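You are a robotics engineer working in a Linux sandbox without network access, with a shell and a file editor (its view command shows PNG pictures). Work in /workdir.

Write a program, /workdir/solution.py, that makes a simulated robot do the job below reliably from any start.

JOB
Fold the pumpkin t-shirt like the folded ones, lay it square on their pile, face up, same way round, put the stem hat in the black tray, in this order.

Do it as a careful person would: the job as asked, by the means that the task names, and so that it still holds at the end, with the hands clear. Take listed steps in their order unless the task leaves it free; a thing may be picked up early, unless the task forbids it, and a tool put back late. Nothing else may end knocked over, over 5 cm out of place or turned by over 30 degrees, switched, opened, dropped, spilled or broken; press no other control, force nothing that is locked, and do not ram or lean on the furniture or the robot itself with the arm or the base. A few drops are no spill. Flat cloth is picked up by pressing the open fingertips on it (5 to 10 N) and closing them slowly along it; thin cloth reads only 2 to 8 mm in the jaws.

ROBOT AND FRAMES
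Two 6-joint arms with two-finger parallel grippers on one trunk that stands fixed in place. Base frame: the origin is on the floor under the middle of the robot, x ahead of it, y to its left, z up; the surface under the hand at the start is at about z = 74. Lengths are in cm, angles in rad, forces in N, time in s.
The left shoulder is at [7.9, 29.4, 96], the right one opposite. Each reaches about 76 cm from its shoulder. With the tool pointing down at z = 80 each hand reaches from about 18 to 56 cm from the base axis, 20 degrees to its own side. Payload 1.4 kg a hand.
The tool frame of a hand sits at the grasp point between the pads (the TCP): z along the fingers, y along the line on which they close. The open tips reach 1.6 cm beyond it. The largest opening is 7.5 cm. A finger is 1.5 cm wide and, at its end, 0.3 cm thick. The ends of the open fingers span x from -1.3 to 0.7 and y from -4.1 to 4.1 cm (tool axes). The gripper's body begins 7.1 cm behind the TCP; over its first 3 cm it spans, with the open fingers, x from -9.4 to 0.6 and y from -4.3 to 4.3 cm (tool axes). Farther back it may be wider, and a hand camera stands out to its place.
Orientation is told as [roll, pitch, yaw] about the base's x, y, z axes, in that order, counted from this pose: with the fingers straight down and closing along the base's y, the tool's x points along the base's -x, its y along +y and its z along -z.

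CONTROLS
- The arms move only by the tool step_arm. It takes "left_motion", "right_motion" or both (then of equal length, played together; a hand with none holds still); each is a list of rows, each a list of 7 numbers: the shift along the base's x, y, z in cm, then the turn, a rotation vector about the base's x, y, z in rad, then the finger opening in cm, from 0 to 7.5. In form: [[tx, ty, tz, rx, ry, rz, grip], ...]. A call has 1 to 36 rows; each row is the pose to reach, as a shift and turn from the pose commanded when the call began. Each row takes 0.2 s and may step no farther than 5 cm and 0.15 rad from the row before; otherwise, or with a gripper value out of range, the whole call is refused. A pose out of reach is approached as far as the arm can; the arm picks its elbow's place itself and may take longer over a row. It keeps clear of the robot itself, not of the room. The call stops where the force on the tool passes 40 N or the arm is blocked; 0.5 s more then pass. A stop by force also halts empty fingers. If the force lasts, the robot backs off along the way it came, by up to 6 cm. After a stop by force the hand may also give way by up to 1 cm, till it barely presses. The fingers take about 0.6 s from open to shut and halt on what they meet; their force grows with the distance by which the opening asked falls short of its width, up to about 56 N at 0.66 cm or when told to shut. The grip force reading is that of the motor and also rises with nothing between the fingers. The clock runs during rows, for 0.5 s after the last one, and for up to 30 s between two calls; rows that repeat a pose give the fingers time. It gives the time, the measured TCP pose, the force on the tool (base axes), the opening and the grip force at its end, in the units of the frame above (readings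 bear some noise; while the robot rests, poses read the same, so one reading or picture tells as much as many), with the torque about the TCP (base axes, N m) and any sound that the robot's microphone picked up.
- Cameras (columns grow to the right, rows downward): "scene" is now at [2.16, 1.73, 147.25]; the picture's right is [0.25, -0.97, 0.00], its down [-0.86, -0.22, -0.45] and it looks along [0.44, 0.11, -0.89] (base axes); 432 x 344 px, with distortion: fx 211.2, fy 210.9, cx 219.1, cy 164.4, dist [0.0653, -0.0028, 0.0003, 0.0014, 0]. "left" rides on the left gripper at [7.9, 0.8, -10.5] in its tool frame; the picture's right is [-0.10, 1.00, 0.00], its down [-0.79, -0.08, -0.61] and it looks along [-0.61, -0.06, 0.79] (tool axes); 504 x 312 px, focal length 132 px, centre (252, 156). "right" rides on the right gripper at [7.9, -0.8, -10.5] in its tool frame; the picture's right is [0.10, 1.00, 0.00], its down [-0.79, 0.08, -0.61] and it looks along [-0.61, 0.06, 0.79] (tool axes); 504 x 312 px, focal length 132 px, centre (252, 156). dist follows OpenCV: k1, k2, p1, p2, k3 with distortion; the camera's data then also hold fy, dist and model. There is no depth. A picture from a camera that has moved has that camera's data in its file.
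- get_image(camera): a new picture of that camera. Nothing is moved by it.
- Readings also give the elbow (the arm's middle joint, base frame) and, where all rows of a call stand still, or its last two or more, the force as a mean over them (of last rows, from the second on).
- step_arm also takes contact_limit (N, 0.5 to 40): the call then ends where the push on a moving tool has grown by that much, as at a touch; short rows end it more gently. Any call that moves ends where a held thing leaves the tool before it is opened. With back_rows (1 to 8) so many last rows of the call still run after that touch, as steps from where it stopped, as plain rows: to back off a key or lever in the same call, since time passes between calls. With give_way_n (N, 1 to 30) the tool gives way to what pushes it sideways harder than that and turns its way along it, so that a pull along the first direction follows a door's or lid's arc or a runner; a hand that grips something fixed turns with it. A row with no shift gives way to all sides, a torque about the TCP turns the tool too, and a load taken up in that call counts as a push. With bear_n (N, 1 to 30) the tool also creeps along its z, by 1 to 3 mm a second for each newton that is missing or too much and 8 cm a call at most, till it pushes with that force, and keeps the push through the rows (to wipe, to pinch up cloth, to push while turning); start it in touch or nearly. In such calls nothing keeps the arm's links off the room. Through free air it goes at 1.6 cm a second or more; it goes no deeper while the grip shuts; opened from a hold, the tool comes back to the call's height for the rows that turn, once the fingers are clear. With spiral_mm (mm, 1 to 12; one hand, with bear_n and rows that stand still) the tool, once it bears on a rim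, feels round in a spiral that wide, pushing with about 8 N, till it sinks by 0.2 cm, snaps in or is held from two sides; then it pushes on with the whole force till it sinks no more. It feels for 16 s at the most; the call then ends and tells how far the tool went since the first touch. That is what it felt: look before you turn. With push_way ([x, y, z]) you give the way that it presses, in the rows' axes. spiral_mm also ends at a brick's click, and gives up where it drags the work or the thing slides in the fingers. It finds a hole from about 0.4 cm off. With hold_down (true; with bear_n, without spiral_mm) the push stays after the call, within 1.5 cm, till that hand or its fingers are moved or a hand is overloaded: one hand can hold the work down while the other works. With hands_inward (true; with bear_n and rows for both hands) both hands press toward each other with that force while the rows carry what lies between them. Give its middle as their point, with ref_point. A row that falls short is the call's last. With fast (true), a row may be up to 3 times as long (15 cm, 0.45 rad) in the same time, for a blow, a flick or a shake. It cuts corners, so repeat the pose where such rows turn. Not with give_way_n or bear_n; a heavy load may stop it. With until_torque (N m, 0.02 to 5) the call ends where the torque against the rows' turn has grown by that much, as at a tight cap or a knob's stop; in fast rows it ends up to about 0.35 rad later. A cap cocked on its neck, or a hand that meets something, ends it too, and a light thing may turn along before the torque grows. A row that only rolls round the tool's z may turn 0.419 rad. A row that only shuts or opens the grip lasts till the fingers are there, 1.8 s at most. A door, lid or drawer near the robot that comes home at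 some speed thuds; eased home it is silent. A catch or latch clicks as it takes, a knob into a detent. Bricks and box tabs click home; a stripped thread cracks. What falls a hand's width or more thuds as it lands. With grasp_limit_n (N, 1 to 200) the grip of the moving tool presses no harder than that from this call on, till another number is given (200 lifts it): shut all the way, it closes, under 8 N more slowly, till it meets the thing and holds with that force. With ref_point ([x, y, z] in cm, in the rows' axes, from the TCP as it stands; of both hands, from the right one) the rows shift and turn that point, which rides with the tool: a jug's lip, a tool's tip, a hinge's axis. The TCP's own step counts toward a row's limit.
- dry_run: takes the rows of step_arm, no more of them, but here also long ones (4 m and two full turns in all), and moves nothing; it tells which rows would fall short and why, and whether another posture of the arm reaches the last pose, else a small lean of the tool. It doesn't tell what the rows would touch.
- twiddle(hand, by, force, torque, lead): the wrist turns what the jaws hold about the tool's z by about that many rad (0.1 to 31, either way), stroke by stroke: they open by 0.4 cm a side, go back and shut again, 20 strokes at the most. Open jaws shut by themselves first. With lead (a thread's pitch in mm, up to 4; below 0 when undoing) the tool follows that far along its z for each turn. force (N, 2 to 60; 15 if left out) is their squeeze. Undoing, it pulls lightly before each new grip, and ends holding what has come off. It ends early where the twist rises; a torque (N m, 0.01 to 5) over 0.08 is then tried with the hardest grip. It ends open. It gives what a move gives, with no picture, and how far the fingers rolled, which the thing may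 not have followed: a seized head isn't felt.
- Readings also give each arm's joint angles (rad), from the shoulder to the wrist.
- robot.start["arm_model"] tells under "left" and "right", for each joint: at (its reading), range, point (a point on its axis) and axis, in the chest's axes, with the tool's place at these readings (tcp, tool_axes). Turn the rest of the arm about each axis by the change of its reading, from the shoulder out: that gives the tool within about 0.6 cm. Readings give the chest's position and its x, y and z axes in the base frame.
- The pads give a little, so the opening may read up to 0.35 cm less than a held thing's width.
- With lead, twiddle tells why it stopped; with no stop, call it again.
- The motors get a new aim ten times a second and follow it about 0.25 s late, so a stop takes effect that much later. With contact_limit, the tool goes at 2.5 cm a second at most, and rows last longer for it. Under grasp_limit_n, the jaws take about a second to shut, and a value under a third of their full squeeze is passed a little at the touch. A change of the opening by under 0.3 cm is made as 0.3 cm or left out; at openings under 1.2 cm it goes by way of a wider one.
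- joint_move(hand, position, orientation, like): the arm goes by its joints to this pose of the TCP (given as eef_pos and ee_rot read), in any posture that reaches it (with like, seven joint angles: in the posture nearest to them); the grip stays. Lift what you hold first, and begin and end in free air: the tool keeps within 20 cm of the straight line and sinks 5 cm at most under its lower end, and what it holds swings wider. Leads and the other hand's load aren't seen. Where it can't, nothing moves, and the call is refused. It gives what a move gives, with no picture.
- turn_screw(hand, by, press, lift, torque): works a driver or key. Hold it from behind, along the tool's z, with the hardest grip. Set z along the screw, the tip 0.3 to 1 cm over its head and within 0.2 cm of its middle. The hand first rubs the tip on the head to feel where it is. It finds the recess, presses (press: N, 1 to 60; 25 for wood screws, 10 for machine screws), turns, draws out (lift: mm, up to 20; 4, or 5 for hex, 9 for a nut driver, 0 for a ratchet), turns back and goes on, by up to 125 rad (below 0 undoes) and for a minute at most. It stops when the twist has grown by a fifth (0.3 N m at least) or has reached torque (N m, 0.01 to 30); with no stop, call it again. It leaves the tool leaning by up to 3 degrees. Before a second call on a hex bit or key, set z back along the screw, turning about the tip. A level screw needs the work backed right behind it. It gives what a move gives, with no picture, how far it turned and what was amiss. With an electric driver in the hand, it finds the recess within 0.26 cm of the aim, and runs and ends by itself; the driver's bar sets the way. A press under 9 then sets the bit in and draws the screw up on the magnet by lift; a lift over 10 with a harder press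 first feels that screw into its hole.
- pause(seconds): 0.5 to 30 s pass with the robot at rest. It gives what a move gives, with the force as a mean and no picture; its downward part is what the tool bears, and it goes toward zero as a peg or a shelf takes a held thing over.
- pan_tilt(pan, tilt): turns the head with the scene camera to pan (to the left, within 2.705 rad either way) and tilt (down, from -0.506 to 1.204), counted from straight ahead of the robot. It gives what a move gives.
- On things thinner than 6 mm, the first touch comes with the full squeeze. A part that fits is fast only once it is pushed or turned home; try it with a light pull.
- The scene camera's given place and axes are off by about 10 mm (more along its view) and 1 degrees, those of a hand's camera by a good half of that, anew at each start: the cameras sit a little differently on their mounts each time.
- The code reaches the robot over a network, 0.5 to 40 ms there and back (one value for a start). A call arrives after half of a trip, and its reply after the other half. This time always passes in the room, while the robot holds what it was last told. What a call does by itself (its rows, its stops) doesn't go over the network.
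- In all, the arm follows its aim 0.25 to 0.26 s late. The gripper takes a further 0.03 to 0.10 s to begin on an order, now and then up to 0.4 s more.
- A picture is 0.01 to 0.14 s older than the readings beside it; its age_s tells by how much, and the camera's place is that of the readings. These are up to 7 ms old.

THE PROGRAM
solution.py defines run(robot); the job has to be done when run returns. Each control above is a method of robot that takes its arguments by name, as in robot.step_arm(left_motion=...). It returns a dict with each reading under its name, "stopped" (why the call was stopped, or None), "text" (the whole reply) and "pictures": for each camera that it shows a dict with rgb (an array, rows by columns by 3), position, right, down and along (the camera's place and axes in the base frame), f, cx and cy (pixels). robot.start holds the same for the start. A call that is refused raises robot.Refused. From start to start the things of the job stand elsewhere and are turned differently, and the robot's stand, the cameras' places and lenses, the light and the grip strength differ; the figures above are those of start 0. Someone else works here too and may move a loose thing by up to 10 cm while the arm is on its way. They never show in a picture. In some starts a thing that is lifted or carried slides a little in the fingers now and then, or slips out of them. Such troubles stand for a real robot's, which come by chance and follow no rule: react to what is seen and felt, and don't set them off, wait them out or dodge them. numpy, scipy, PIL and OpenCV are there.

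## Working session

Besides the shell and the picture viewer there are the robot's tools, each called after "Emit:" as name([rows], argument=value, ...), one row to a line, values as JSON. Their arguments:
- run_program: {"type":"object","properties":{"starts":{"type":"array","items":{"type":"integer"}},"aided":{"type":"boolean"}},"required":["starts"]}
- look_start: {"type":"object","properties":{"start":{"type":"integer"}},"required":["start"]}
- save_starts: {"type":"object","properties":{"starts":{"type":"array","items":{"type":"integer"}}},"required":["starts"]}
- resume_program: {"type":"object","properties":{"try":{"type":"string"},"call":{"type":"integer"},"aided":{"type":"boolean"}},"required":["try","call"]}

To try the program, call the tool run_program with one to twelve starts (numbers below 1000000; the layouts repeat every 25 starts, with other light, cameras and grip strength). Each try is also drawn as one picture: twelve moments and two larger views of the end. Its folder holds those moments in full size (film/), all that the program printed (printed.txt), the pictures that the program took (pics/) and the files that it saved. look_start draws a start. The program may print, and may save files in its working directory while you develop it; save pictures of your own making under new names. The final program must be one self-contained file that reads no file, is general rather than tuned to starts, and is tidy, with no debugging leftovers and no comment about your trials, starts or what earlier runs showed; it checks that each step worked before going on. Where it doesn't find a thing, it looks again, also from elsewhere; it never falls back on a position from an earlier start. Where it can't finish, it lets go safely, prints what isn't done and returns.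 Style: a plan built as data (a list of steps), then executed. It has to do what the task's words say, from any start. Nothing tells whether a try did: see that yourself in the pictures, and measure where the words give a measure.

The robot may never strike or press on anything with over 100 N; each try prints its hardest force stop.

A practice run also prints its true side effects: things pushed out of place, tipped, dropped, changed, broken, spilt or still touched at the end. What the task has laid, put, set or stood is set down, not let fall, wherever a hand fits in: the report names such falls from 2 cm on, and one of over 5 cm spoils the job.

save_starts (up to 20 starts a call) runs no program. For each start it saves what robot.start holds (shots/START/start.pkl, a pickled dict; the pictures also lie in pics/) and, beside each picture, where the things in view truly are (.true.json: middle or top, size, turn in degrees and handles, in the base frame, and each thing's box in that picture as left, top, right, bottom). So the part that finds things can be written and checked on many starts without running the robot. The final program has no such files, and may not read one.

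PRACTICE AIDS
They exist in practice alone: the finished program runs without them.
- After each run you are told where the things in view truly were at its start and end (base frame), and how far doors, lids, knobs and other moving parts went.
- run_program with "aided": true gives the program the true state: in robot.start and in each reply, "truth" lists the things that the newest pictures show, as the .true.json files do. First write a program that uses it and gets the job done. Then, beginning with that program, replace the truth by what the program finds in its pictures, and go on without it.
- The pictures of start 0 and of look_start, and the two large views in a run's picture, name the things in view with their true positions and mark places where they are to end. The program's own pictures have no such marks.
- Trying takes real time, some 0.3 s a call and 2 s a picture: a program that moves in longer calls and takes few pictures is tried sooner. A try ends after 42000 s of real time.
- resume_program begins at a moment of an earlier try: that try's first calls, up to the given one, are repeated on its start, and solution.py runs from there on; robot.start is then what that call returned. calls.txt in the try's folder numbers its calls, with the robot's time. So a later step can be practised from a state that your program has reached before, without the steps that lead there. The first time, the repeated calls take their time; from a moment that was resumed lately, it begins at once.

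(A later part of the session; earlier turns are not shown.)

View /workdir/v/o.png

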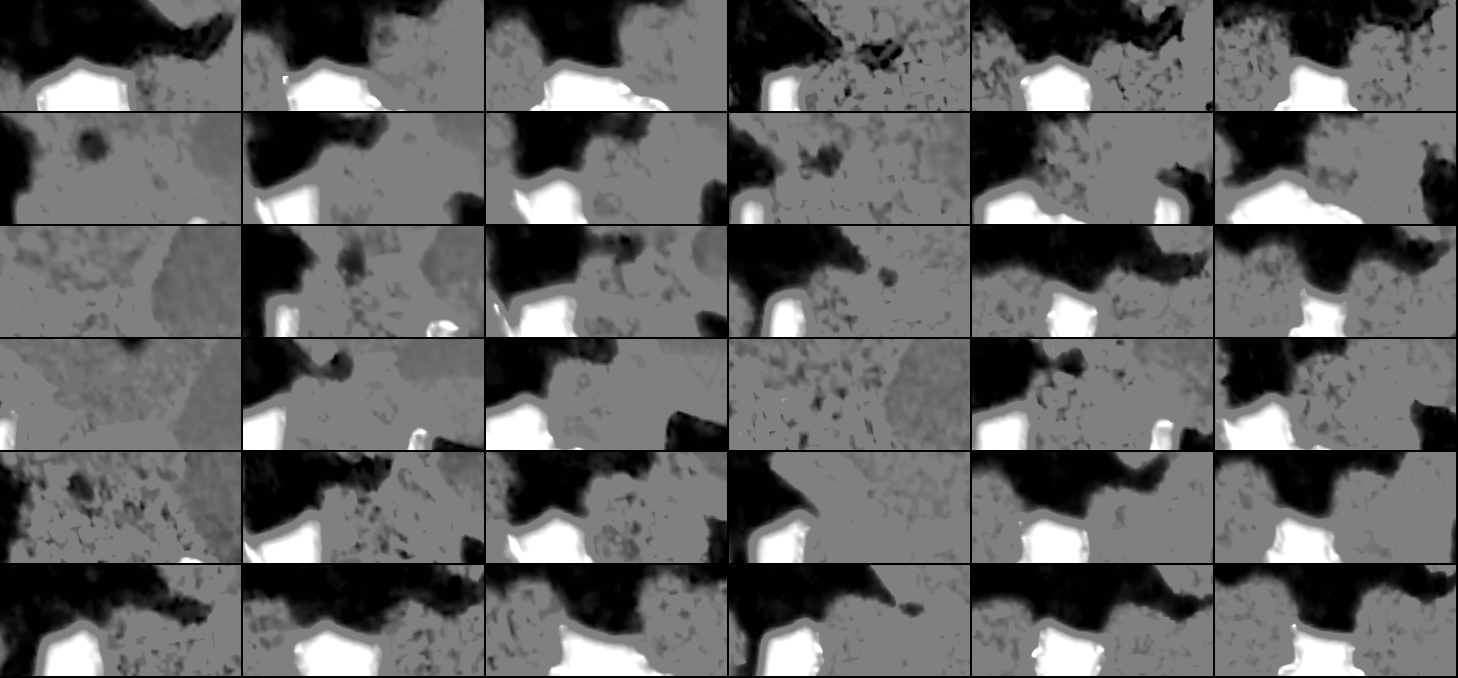

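```bash
cd /workdir/dev; wc -l p1.py p2.py debug.py var.py; cat var.py; cat mk.sh; cat p1.py
```

```text
  641 p1.py
  740 p2.py
   99 debug.py
    9 var.py
 1489 total
_carry = Pair.carry
def carry(self, way, step=2.5):
    _carry(self, way, step)
    if D.step in (7, 12): self.arms.robot.get_image(camera='scene')
Pair.carry = carry
_centre = Pair.centre
def centre(self):
    a = self.frame.origin.copy(); _centre(self); log('  > centre', round((self.frame.origin - a) @ self.frame.v, 2))
Pair.centre = centre
#!/bin/bash
cd /workdir/dev
if [ "$1" = final ]; then cat p1.py p2.py > ../solution.py; else cat p1.py p2.py debug.py var.py > ../solution.py; fi
python3 -c "import ast;ast.parse(open('/workdir/solution.py').read())"; wc -l ../solution.py
"""Fold the pumpkin t-shirt, lay it on the pile of folded ones, put the stem hat in the tray.

The shirt lies face down with its hem toward the robot. Its sides are folded in by the sleeve tips
and its hem is folded up to the collar. The packet is turned round on the table, taken by its open
end and laid over onto the pile, where it comes to lie face up with the collar away from the robot.

The scene camera tells where things are; the hand cameras guide the last centimetres.
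Lengths are in cm and headings in degrees, in the base frame. A hand's pose is that of its tips.
"""
from collections import namedtuple
from contextlib import suppress
from dataclasses import dataclass, field
from functools import partial

import cv2
import numpy as np
from scipy.optimize import least_squares
from scipy.spatial.transform import Rotation

UP = np.array([0, 0, 1.0])
LEVEL = np.array([1, 1, 0.0])
SIDES = {"left": 1, "right": -1}

# The robot.
SHOULDER = {"left": np.array([6, 30, 96.0]), "right": np.array([6, -30, 96.0])}
UPPER_ARM, FOREARM, WRIST_LINK = 26.4, 25.2, 7.35
POINTING_DOWN = np.diag([-1, 1, -1.0])
TIP = np.array([0, 0, 1.6])                 # from the TCP, in tool axes
WRIST = np.array([-4.24, 0, -18.35])        # from the tips, in tool axes
CAMERA_CORNER = np.array([9.6, 0, -10.8])   # from the tips, in tool axes
SAG = 0.7                                   # how far under its aim a hand comes to rest
PLATE_EDGE, PLATE_TOP = 16.0, 85.5          # the plate on which the arms stand
PAIR_LEAN, PAIR_GAP = 33, 10.6              # what hands side by side need to clear each other
HEAD_VIEWS = [(0.15, 1.05), (0.15, 0.9), (0.45, 1.1), (-0.2, 1.05)]

# The things. The shirt's outline is given as (u from the hem, v from the middle).
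TABLE = 74.0
HEM_CORNER, SLEEVE_TIP, NECK_POINT, NAPE = (0, 15.05), (30.6, 23), (39.7, 5.1), (38.5, 0)
OPEN_SIDE = [HEM_CORNER, (22.7, 15), (22.3, 18.8), SLEEVE_TIP, (35, 16), NECK_POINT]
PILE_OUTLINE = [(-9.9, 8.7), (8.1, 8.7), (9.9, 5.1), (8.7, 0), (9.9, -5.1), (8.1, -8.7), (-9.9, -8.7)]
PILE_HEIGHT, LAID_HEIGHT = 4.1, 7.7
TRAY_SIZE, TRAY_HEIGHT, TRAY_FLOOR = 10.0, 1.8, 0.4
HAT_WIDTH, HAT_BRIM = 4.45, 1.2             # how wide its leaves are, and how high they stand
STEM_GRIP = (0.4, 3.0)                      # how far beyond its axis and how high the tips take the stem
HAT_CARRY = 3.8                             # just enough to clear the tray's rim
HANDOVER = np.array([50, 2, TABLE])         # a free spot that both hands reach


class Trouble(Exception):
    """A step did not go as planned."""


# ---------------------------------------------------------------- geometry

def vec(*values):
    return np.array(values, float)


def unit(v):
    return v / np.linalg.norm(v)


def wrap(deg):
    return (deg + 180) % 360 - 180


def direction(deg):
    return vec(np.cos(np.radians(deg)), np.sin(np.radians(deg)), 0)


def heading(v):
    return np.degrees(np.arctan2(v[1], v[0]))


def at_height(point, z):
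    return vec(point[0], point[1], z)


def distance(a, b):
    """Distance along the table."""
    return np.hypot(a[0] - b[0], a[1] - b[1])


def rotation(rotvec):
    return Rotation.from_rotvec(rotvec).as_matrix()


def blend(first, last, share):
    """The orientation that lies the given share of the way between two others."""
    return rotation(Rotation.from_matrix(last @ first.T).as_rotvec() * share) @ first


def leaned(axes, toward, deg):
    """The tool's axes after its body has leaned over toward a level direction."""
    return rotation(np.cross(UP, toward) * np.radians(deg)) @ axes


def upright(yaw):
    return rotation(UP * np.radians(yaw)) @ POINTING_DOWN


class Frame:
    """A place and heading on the table: u runs along the heading, v to its left."""

    def __init__(self, origin, deg):
        self.origin, self.deg = at_height(origin, TABLE), wrap(deg)
        self.u, self.v = direction(deg), direction(deg + 90)

    def at(self, u, v, z=0.0):
        return self.origin + u * self.u + v * self.v + z * UP

    def local(self, points):
        offset = np.asarray(points)[..., :2] - self.origin[:2]
        return offset @ self.u[:2], offset @ self.v[:2]

    def polygon(self, corners):
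        return np.array([self.at(u, v) for u, v in corners])

    def shifted(self, by):
        return Frame(self.origin + by, self.deg)


# ---------------------------------------------------------------- the arms

def reach(hand, place):
    return distance(place, SHOULDER[hand])


def nearer_hand(place):
    return min(SIDES, key=lambda hand: reach(hand, place))


def table_reading(hand, place):
    """The height at which a hand reads the table: the farther out, the more the arm sags."""
    return TABLE + 0.2 + 0.6 * min(reach(hand, place) / 50, 1.1) ** 4


def posture(hand, tip, axes):
    """Reach to spare (cm), wrist pitch and wrist roll (rad) of an arm with its tool so placed."""
    wrist = tip + axes @ WRIST - SHOULDER[hand]
    out = unit(wrist * LEVEL)
    across = np.cross(UP, out)
    along = axes[:, 2]
    link = unit(along - (along @ across) * across)
    span = vec(wrist @ out - 2, wrist[2]) - WRIST_LINK * vec(link @ out, link[2])
    length = np.linalg.norm(span)
    bend = np.arccos(np.clip((length**2 + FOREARM**2 - UPPER_ARM**2) / (2 * length * FOREARM), -1, 1))
    pitch = np.arctan2(span[1], span[0]) - bend - np.arctan2(link[2], link @ out) - 0.25
    normal = np.cross(across, link)
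    roll = np.arctan2(axes[:, 0] @ np.cross(normal, along), axes[:, 0] @ normal)
    return UPPER_ARM + FOREARM - length, pitch, roll


def reaches(hand, tip, axes, spare=2.5):
    slack, pitch, roll = posture(hand, tip, axes)
    return slack > spare and pitch < 1.3 and abs(roll) < 1.9


def least_lean(hand, tip, yaw, toward=None, spare=3.0):
    """The most upright tool axes that reach a place, leaning toward the shoulder or as told."""
    if toward is None:
        toward = unit((SHOULDER[hand] - tip) * LEVEL)
    for deg in range(60):
        axes = leaned(upright(yaw), toward, deg)
        if reaches(hand, tip, axes, spare):
            return axes
    raise Trouble(f"the {hand} hand does not reach {np.round(tip)}")


def within_joints(hand, tip, axes):
    """The given axes, turned no more than the joints' ranges make necessary."""
    def misses(turn):
        slack, pitch, roll = posture(hand, tip, rotation(turn) @ axes)
        return [*turn, *(30 * np.maximum([(1.8 - slack) / 10, pitch - 1.5, abs(roll) - 1.98], 0))]

    return rotation(least_squares(misses, np.zeros(3)).x) @ axes


def paired(hand, tip, deg, pitch=0.0):
    """Tool axes for work side by side: closing along a heading, leaning apart, pitched forward."""
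    side = SIDES[hand]
    for lean in range(PAIR_LEAN, 41):
        axes = leaned(upright(deg - 90 * side), direction(deg + 90 * side), lean)
        axes = leaned(axes, direction(deg), pitch)
        if posture(hand, tip, axes)[0] > 2.5:
            break
    return axes


class Pose(namedtuple("Pose", "tip axes grip", defaults=(None, None, None))):
    def raised(self, by):
        return self._replace(tip=self.tip + by * UP)

    def finger_tips(self):
        return np.array([self.tip + self.axes @ vec(0.45, side * (self.grip / 2 + 0.15), 0)
                         for side in (-1, 1)])


ASIDE = {"left": Pose(vec(36, 42, 88), leaned(upright(20), direction(153), 11), 3),
         "right": Pose(vec(32, -24, 90), leaned(upright(45), direction(-90), 20), 3)}
PARKED = {"left": Pose(vec(24, 50, 98), leaned(upright(45), direction(-135), 17), 4),
          "right": Pose(vec(24, -45, 98), leaned(upright(-30), direction(140), 16), 4)}


class Arms:
    """Moves the hands along ways of poses. What a pose leaves open stays as it is."""

    def __init__(self, robot):
        self.robot, self.reply = robot, robot.start
        self.aim = {hand: self.pose(hand) for hand in SIDES}

    def pose(self, hand):
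        axes = Rotation.from_euler("xyz", self.reply[hand + "_ee_rot"]).as_matrix() @ POINTING_DOWN
        tip = np.array(self.reply[hand + "_eef_pos"]) + axes @ TIP
        return Pose(tip, axes, float(np.clip(self.reply[hand + "_opening"], 0, 7.5)))

    def lag(self, hand):
        """How far the aim lies beyond the place that the soft arm has got to."""
        return self.aim[hand].tip - self.pose(hand).tip

    def holds(self, hand, least=0.09):
        return self.aim[hand].grip == 0 and self.pose(hand).grip > least

    def move(self, ways, step=4.8, turn=0.145, **options):
        rows = [{hand: self.aim[hand] for hand in ways}]
        for poses in zip(*ways.values()):
            goal = {hand: Pose(*(old if new is None else new for new, old in zip(pose, rows[-1][hand])))
                    for hand, pose in zip(ways, poses)}
            for row in self._divide(rows[-1], self._reachable(goal), step, turn):
                rows += self._divide(rows[-1], self._reachable(row), 4.9, 0.148)
        self.play({hand: [row[hand] for row in rows[1:]] for hand in ways}, **options)

    def play(self, paths, **options):
        """Send rows as they are, in as many calls as it takes."""
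        for first in range(0, len(next(iter(paths.values()))), 36):
            part = {hand: path[first:first + 36] for hand, path in paths.items()}
            motions = {hand + "_motion": [self._row(hand, pose) for pose in path]
                       for hand, path in part.items()}
            self.reply = self.robot.step_arm(**motions, **options)
            stopped = self.reply["stopped"]
            for hand, path in part.items():
                self._note_aim(hand, path[-1], "bear_n" in options)
            if stopped and ("contact_limit" in options or "bear_n" in options):
                return
            if stopped:
                raise Trouble(stopped)
            if "out of reach" in self.reply["text"]:
                return

    def bear(self, paths, force):
        self.play(paths, bear_n=force, push_way=[0, 0, -1])

    def press(self, hands, force):
        """Lower hands till they bear on what is under them."""
        for _ in range(3):
            self.bear({hand: [self.aim[hand]] * 8 for hand in hands}, force)
            hands = [hand for hand in hands if self.reply[hand + "_force"][2] < 2.5]
            if self.reply["stopped"] or not hands:
                return

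    def lift(self, shifts):
        """Come off the table from where the hands are; pressing has bent the arms out of their aim."""
        with suppress(Trouble):
            self.move({hand: [Pose(self.pose(hand).tip + shift + SAG * UP)] * 2
                       for hand, shift in shifts.items()})

    def _note_aim(self, hand, goal, bearing):
        reached = self.pose(hand)
        if self.reply["stopped"] or "out of reach" in self.reply["text"]:
            goal = reached._replace(grip=goal.grip)
        elif bearing:
            give = 0.2 + (reach(hand, goal.tip) / 35) ** 2
            goal = goal._replace(tip=at_height(goal.tip, reached.tip[2] - give))
        self.aim[hand] = goal

    def _row(self, hand, pose):
        start = self.aim[hand]
        shift = (pose.tip - pose.axes @ TIP) - (start.tip - start.axes @ TIP)
        turn = Rotation.from_matrix(pose.axes @ start.axes.T).as_rotvec()
        return [float(x) for x in (*shift, *turn, pose.grip)]

    def apart(self, tips):
        """Aims for one hand or both, moved so far that the hands clear each other."""
        left, right = (tips.get(hand, self.aim[hand].tip) for hand in SIDES)
        lack = max(0, PAIR_GAP - distance(left, right)) * unit((left - right) * LEVEL) / len(tips)
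        return {hand: tip + SIDES[hand] * lack for hand, tip in tips.items()}

    def _reachable(self, row):
        """The row with the hands far enough apart and leaning as their joints need."""
        tips = self.apart({hand: pose.tip for hand, pose in row.items()})
        return {hand: Pose(tips[hand], within_joints(hand, tips[hand], pose.axes), pose.grip)
                for hand, pose in row.items()}

    @staticmethod
    def _divide(first, last, step, turn):
        count = 1
        for hand, a in first.items():
            b = last[hand]
            count = max(count, np.linalg.norm(b.tip - a.tip) / step,
                        np.linalg.norm(b.tip - a.tip - (b.axes - a.axes) @ TIP) / 4.9,
                        Rotation.from_matrix(b.axes @ a.axes.T).magnitude() / turn)
        return [{hand: Pose(a.tip + (last[hand].tip - a.tip) * share,
                            blend(a.axes, last[hand].axes, share),
                            a.grip + (last[hand].grip - a.grip) * share) for hand, a in first.items()}
                for share in np.linspace(0, 1, int(np.ceil(count)) + 1)[1:]]

    def rise(self, hands, z=86.0):
        low = [hand for hand in hands if self.aim[hand].tip[2] < z - 0.5]
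        if low:
            self.move({hand: [Pose(at_height(self.aim[hand].tip, z))] for hand in low})

    def park(self, hands=tuple(SIDES)):
        """Take the hands out of the scene camera's view."""
        away = [hand for hand in hands if not self.parked(hand)]
        if away:
            self.rise(away)
            self.move({hand: [ASIDE[hand], PARKED[hand]] for hand in away})
        for hand in away:
            aim = self.aim[hand]
            self.aim[hand] = aim._replace(tip=at_height(aim.tip, self.pose(hand).tip[2] + SAG))

    def parked(self, hand):
        return distance(self.aim[hand].tip, PARKED[hand].tip) < 3

    def come(self, goals):
        """Bring hands from wherever they are to poses in free air over the table."""
        self.rise(goals, 82.0)
        self.move({hand: [ASIDE[hand] if self.parked(hand) else Pose(), goal]
                   for hand, goal in goals.items()})

    def settle(self, ways, **options):
        """Move so that the hands themselves, not just their aims, get to the poses."""
        self.move({hand: [pose._replace(tip=pose.tip + self.lag(hand)) for pose in way]
                   for hand, way in ways.items()}, **options)

    def arrive(self, hand, pose):
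        """Work a hand closely up to a pose against the friction of its joints."""
        for _ in range(5):
            self.settle({hand: [pose] * 3})
            tip = self.pose(hand).tip
            if distance(tip, pose.tip) < 0.25 and abs(tip[2] - pose.tip[2]) < 0.5:
                return

    def nudge(self, shifts, **options):
        """Move along ways that are given as shifts from where the hands are."""
        self.move({hand: [Pose(self.aim[hand].tip + shift) for shift in way]
                   for hand, way in shifts.items()}, **options)


# ---------------------------------------------------------------- pictures

GRID = 0.25
MAT = np.array([120, 150, 120.0])   # the colour that the mat has once a picture is white-balanced
ORANGE = 0.065                      # the redness halfway between the mat's and the cloth's


def project(picture, points):
    """Columns and rows at which points show."""
    offset = np.asarray(points, float) - picture["position"]
    depth = offset @ picture["along"]
    x, y = (offset @ picture[axis] / np.maximum(depth, 1e-3) for axis in ("right", "down"))
    if "dist" in picture:
        k1, k2, p1, p2, k3 = picture["dist"]
        r = np.minimum(x * x + y * y, 4)
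        scale = 1 + k1 * r + k2 * r**2 + k3 * r**3
        x, y = (x * scale + 2 * p1 * x * y + p2 * (r + 2 * x * x),
                y * scale + p1 * (r + 2 * y * y) + 2 * p2 * x * y)
    return (np.where(depth > 0, picture["cx"] + picture["f"] * x, -9),
            np.where(depth > 0, picture["cy"] + picture.get("fy", picture["f"]) * y, -9))


class TopView:
    """A picture redrawn as a map of the level plane at height z. What it doesn't show is black."""

    def __init__(self, picture, z, centre=(44, 4), half=(32, 52), grid=GRID):
        self.z, self.grid, self.corner = z, grid, vec(*centre[:2]) - half
        counts = np.round(2 * np.ones(2) * half / grid).astype(int) + 1
        x, y = np.meshgrid(*(low + np.arange(n) * grid for low, n in zip(self.corner, counts)))
        self.points = np.stack([x, y, np.full_like(x, z)], -1)
        columns, rows = (np.clip(a, -9, 9999).astype("f4") for a in project(picture, self.points))
        self.rgb = cv2.remap(picture["rgb"].astype("f4"), columns, rows, cv2.INTER_LINEAR)
        self.shown = self.rgb.max(-1) > 3

    def redness(self):
        return (self.rgb[..., 0] - self.rgb[..., 1]) / (self.rgb.sum(-1) + 12)

    def orange(self):
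        return self.redness() > ORANGE

    def mat_green(self):
        return self.redness() < -0.05

    def leaf_green(self):
        red, green, blue = np.moveaxis(self.rgb / MAT, -1, 0)
        return (green > 1.35 * blue + 0.05) & (green > 1.1 * red)

    def darkness(self):
        return np.clip(1 - self.rgb.max(-1) / MAT.max(), 0, 1) * self.shown

    def patches(self, mask, least_area, trim=3):
        """The connected parts of a mask, with their holes filled and thin lines left out."""
        filled = np.zeros(mask.shape, "u1")
        cv2.drawContours(filled, self._contours(mask.astype("u1")), -1, 1, cv2.FILLED)
        filled = cv2.morphologyEx(filled, cv2.MORPH_OPEN, np.ones((trim, trim)))
        found = []
        for contour in self._contours(filled):
            if cv2.contourArea(contour) * self.grid**2 > least_area:
                inside = cv2.drawContours(np.zeros_like(filled), [contour], -1, 1, cv2.FILLED) > 0
                outline = self.points[contour[:, 0, 1], contour[:, 0, 0]]
                core = cv2.erode(inside.astype("u1"), np.ones((9, 9))) > 0
                vivid = self.rgb[..., 0] - self.rgb[..., 1]
                printed = core & (vivid < 0.6 * np.median(vivid[inside]))
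                found.append(Patch(self.points[inside], outline, self.points[printed], self.grid))
        return found

    @staticmethod
    def _contours(mask):
        return cv2.findContours(mask, cv2.RETR_EXTERNAL, cv2.CHAIN_APPROX_NONE)[0]


class Patch:
    """A region of a top view: its points, its outline and the points of the dark print on it."""

    def __init__(self, points, outline, printed, grid):
        self.points, self.outline, self.printed = points, outline, printed
        self.area, self.centre = len(points) * grid**2, points.mean(0)
        self.shows_face = len(printed) * grid**2 > 10
        self.frame = self.length = self.width = self.fill = None

    def boxed(self, deg):
        """Fit the smallest rectangle whose length runs within 40 degrees of a heading."""
        boxes = []
        for angle in deg + np.arange(-40, 40.5, 1.0):
            low, high = np.percentile(Frame(self.centre, angle).local(self.points[::3]), [2, 98], axis=1)
            boxes.append((np.prod(high - low), angle, (low + high) / 2, (high - low) / 0.96))
        _, angle, middle, (self.length, self.width) = min(boxes, key=lambda box: box[0])
        self.frame = Frame(Frame(self.centre, angle).at(*middle), angle)
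        self.fill = self.area / (self.length * self.width)
        return self


def white_balance(picture):
    """The gains that give the mat its usual colour. The mat is the least red part of the table."""
    view = TopView(picture, TABLE, (46, 10), (24, 32), 1.0)
    colours, redness = view.rgb[view.shown], view.redness()[view.shown]
    return MAT / np.median(colours[redness <= np.percentile(redness, 40)], axis=0)


def nearest(patches, point):
    return min(patches, key=lambda patch: distance(patch.centre, point), default=None)


def shirt_outline(folded=(), half_width=9.0):
    """The shirt's outline with the given sides (+1 left, -1 right) folded in."""
    folded_side = [(0, half_width), (37.9, half_width), NECK_POINT]
    left, right = ([(u, side * v) for u, v in (folded_side if side in folded else OPEN_SIDE)]
                   for side in (1, -1))
    return np.array(left + [NAPE] + right[::-1])


def fit_outline(picture, patch, corners, guess):
    """The frame in which an outline fits a patch best, and the share of the patch's edge it meets."""
    eye = picture["position"]
    hidden = eye[0] + (PLATE_EDGE - eye[0]) * (eye[2] - TABLE) / (eye[2] - PLATE_TOP)
    points = patch.outline[patch.outline[:, 0] > hidden + 2.5][::2]
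    edges = np.roll(corners, -1, 0) - corners

    def gaps(x):
        offset = np.stack(Frame(x[:2], x[2]).local(points), 1)[:, None] - corners
        share = np.clip((offset * edges).sum(-1) / (edges**2).sum(-1), 0, 1)
        return np.linalg.norm(offset - share[..., None] * edges, axis=-1).min(1)

    x = vec(*guess.origin[:2], guess.deg)
    for scale in (3.0, 1.3):
        x = least_squares(gaps, x, loss="cauchy", f_scale=scale).x
    return Frame(x[:2], x[2]), np.mean(gaps(x) < 1.5)


def cloth_patches(picture, z):
    view = TopView(picture, TABLE + z)
    return view.patches(view.orange(), 150)


def find_spread_shirt(picture):
    for patch in cloth_patches(picture, 0.3):
        if patch.area > 900:
            guesses = (Frame(patch.centre - 20.5 * direction(deg), deg) for deg in (0, -20, 20))
            frame, share = max((fit_outline(picture, patch, shirt_outline(), guess) for guess in guesses),
                               key=lambda fit: fit[1])
            if share > 0.75:
                return frame, patch
    return None


def width_near_hem(shirt, patch):
    u, _ = shirt.local(patch.points)
    return np.sum((3 < u) & (u < 10)) * GRID**2 / 7


def room_before_hem(picture, shirt):
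    """How much bare mat shows between the hem and the table's edge."""
    view = TopView(picture, TABLE, shirt.origin, 14)
    u, v = shirt.local(view.points)
    return np.sum(view.mat_green() & (-10 < u) & (u < 0) & (abs(v) < 8)) * GRID**2 / 16


def find_pile(picture, near):
    """The folded shirts: a filled rectangle of cloth with the dark face printed on it."""
    boxes = [patch.boxed(0) for patch in cloth_patches(picture, PILE_HEIGHT) if patch.area < 500]
    return nearest([box for box in boxes if 15 < box.width < 23 and 15 < box.length < 25
                    and box.fill > 0.88 and box.shows_face], near)


def match_face(face, seen):
    """The frame of a seen print, given that of the same print elsewhere, and how alike they are."""
    def drawn(points, frame, margin):
        bins = [np.arange(min(along) - margin, max(along) + margin, GRID)
                for along in face.frame.local(face.printed)]
        return cv2.GaussianBlur(np.histogram2d(*frame.local(points), bins)[0].astype("f4"), (0, 0), 2)

    pattern, found = drawn(face.printed, face.frame, 1), []
    for deg in face.frame.deg + np.arange(-40, 41.0):
        frame = Frame(seen.printed.mean(0) + face.frame.origin - face.printed.mean(0), deg)
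        score = cv2.matchTemplate(drawn(seen.printed, frame, 7), pattern, cv2.TM_CCORR_NORMED)
        shift = np.array(np.unravel_index(score.argmax(), score.shape)) * GRID - 6
        found.append((Frame(frame.at(*shift), deg), score.max()))
    return max(found, key=lambda candidate: candidate[1])


def find_tray(picture, near=(48, 0, TABLE), within=(20, 44)):
    """The tray shows as a square black rim with brighter ground all round it."""
    reach = TRAY_SIZE / 2 + 2
    view = TopView(picture, near[2] + TRAY_HEIGHT - 0.3, near, np.add(within, reach))
    darkness, half = view.darkness(), int(reach / GRID)
    inner = np.s_[half:-half, half:-half]
    spots = np.stack(np.meshgrid(*[np.arange(-half - 10, half + 11) * GRID] * 2), -1)
    found = []
    for deg in range(-45, 45, 5):
        out = np.abs(Frame(vec(0, 0), deg).local(spots)).max(0) - TRAY_SIZE / 2
        rim, ground = (-0.9 < out) & (out < 0), (0.8 < out) & (out < 1.8)
        contrast = cv2.filter2D(darkness, -1, rim / rim.sum() - ground / ground.sum())[inner]
        found.append((contrast.max(), Frame(view.points[inner].reshape(-1, 3)[contrast.argmax()], deg)))
    contrast, frame = max(found, key=lambda candidate: candidate[0])
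    return frame if contrast > 0.4 else None


def find_hat(picture, near, close=False):
    """The middle of the hat's foot. From close by, the width of its leaves tells how far off it is."""
    area = {"centre": near, "half": 14, "grid": 0.1} if close else {"grid": 0.2}
    view, eye = TopView(picture, near[2] + HAT_BRIM, **area), picture["position"]
    hats = []
    for patch in view.patches(view.leaf_green(), 4):
        middle, radius = cv2.minEnclosingCircle(patch.outline[:, :2].astype("f4"))
        ray = at_height(middle, view.z) - eye
        width = np.ptp(patch.outline @ unit(np.cross(UP, ray)))
        if 1.5 < radius < 4:
            scale = HAT_WIDTH / width if close and abs(width - HAT_WIDTH) < 0.9 else 1
            hats.append(eye + scale * ray - HAT_BRIM * UP)
    return min(hats, key=lambda hat: distance(hat, near), default=None)


def match(picture, outline, around, levels, size=4.0, search=3.5):
    """The shift that fits a prism of cloth best to a picture, judged near one point, and how well."""
    grid = 0.1
    view = TopView(picture, np.mean(levels), around, size, grid)
    weight = (np.clip((view.redness() - ORANGE) / 0.1, -1, 1) * (view.rgb.max(-1) > 25)).astype("f4")
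    margin = int(round(search / grid))
    shape = np.zeros(np.add(weight.shape, 2 * margin), "u1")
    eye = picture["position"]
    for z in np.linspace(*levels, 4):
        seen = eye[:2] + (outline[:, :2] - eye[:2]) * (eye[2] - view.z) / (eye[2] - z)
        cv2.fillPoly(shape, [np.round(((seen - view.corner) / grid + margin) * 16).astype("i4")],
                     255, cv2.LINE_8, 4)
    score = cv2.matchTemplate(shape.astype("f4") / 127.5 - 1, weight, cv2.TM_CCORR)
    score /= np.abs(weight).sum() + 1
    shift_y, shift_x = (margin - np.indices(score.shape)) * grid
    best = np.argmax(score - 0.025 * (shift_x**2 + shift_y**2) / search**2)
    return vec(shift_x.flat[best], shift_y.flat[best], 0), score.flat[best]


def mount_error(picture, pose):
    """How far a hand camera sits from its given place (tool axes), judged by its own finger tips."""
    tips = pose.finger_tips()
    seen = []
    for column, row in np.stack(project(picture, tips), 1).astype(int):
        window = picture["rgb"][row - 18:row + 20, column - 17:column + 18].max(2).astype("f4")
        window = cv2.resize(window, None, fx=4, fy=4, interpolation=cv2.INTER_CUBIC)
        dark, bright = np.percentile(window[-16:], 8), np.percentile(window[:24], 20)
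        labels = cv2.connectedComponents((window < (dark + bright) / 2).astype("u1"))[1]
        if bright < 1.7 * dark or not labels[-1].any():
            return None
        rows, columns = np.nonzero(labels == np.bincount(labels[-1][labels[-1] > 0]).argmax())
        if rows.min() < 8:
            return None
        seen.append([column - 17.5 + (columns[rows < rows.min() + 6].mean() + 0.5) / 4,
                     row - 18.5 + (rows.min() + 2.5) / 4])

    def misses(error):
        moved = {**picture, "position": picture["position"] + pose.axes @ error}
        return (np.stack(project(moved, tips), 1) - seen).ravel()

    fit = least_squares(misses, np.zeros(3))
    return fit.x if np.abs(fit.fun).max() < 4 else None


class Eyes:
    def __init__(self, robot, arms):
        self.robot, self.arms = robot, arms
        self.head = None
        self.mount = {hand: np.zeros(3) for hand in SIDES}
        self.gains = {}

    def picture(self, camera):
        picture = self.robot.get_image(camera=camera)["pictures"][camera]
        if camera not in self.gains:
            self.gains[camera] = white_balance(picture)
        return {**picture, "rgb": (picture["rgb"] * self.gains[camera]).astype("f4")}

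    def find(self, name, finder):
        """Look for a thing with the hands out of the way, from other head poses too if need be."""
        self.arms.park()
        for view in HEAD_VIEWS:
            if view != self.head:
                self.robot.pan_tilt(pan=view[0], tilt=view[1])
                self.head = view
            found = finder(self.picture("scene"))
            if found is not None:
                return found
        raise Trouble(f"the {name} is not to be seen")

    def from_hand(self, hand):
        """A hand camera's picture, with its mount corrected and the fingers blacked out."""
        picture, pose = self.picture(hand), self.arms.pose(hand)
        picture["position"] = picture["position"] + pose.axes @ self.mount[hand]
        finger = np.array([(x, y, 0.15) for x in (-1.4, 0.8) for y in (-0.25, 0.6)]
                          + [(x, y, -7) for x in (-2.5, 2.5) for y in (-0.3, 4.5)])
        for side in (-1, 1):
            corners = pose.tip + ((finger + vec(0, pose.grip / 2, 0)) * vec(1, side, 1)) @ pose.axes.T
            hull = cv2.convexHull(np.stack(project(picture, corners), 1).astype("i4"))
            cv2.fillConvexPoly(picture["rgb"], hull, (0, 0, 0))
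        return picture
```

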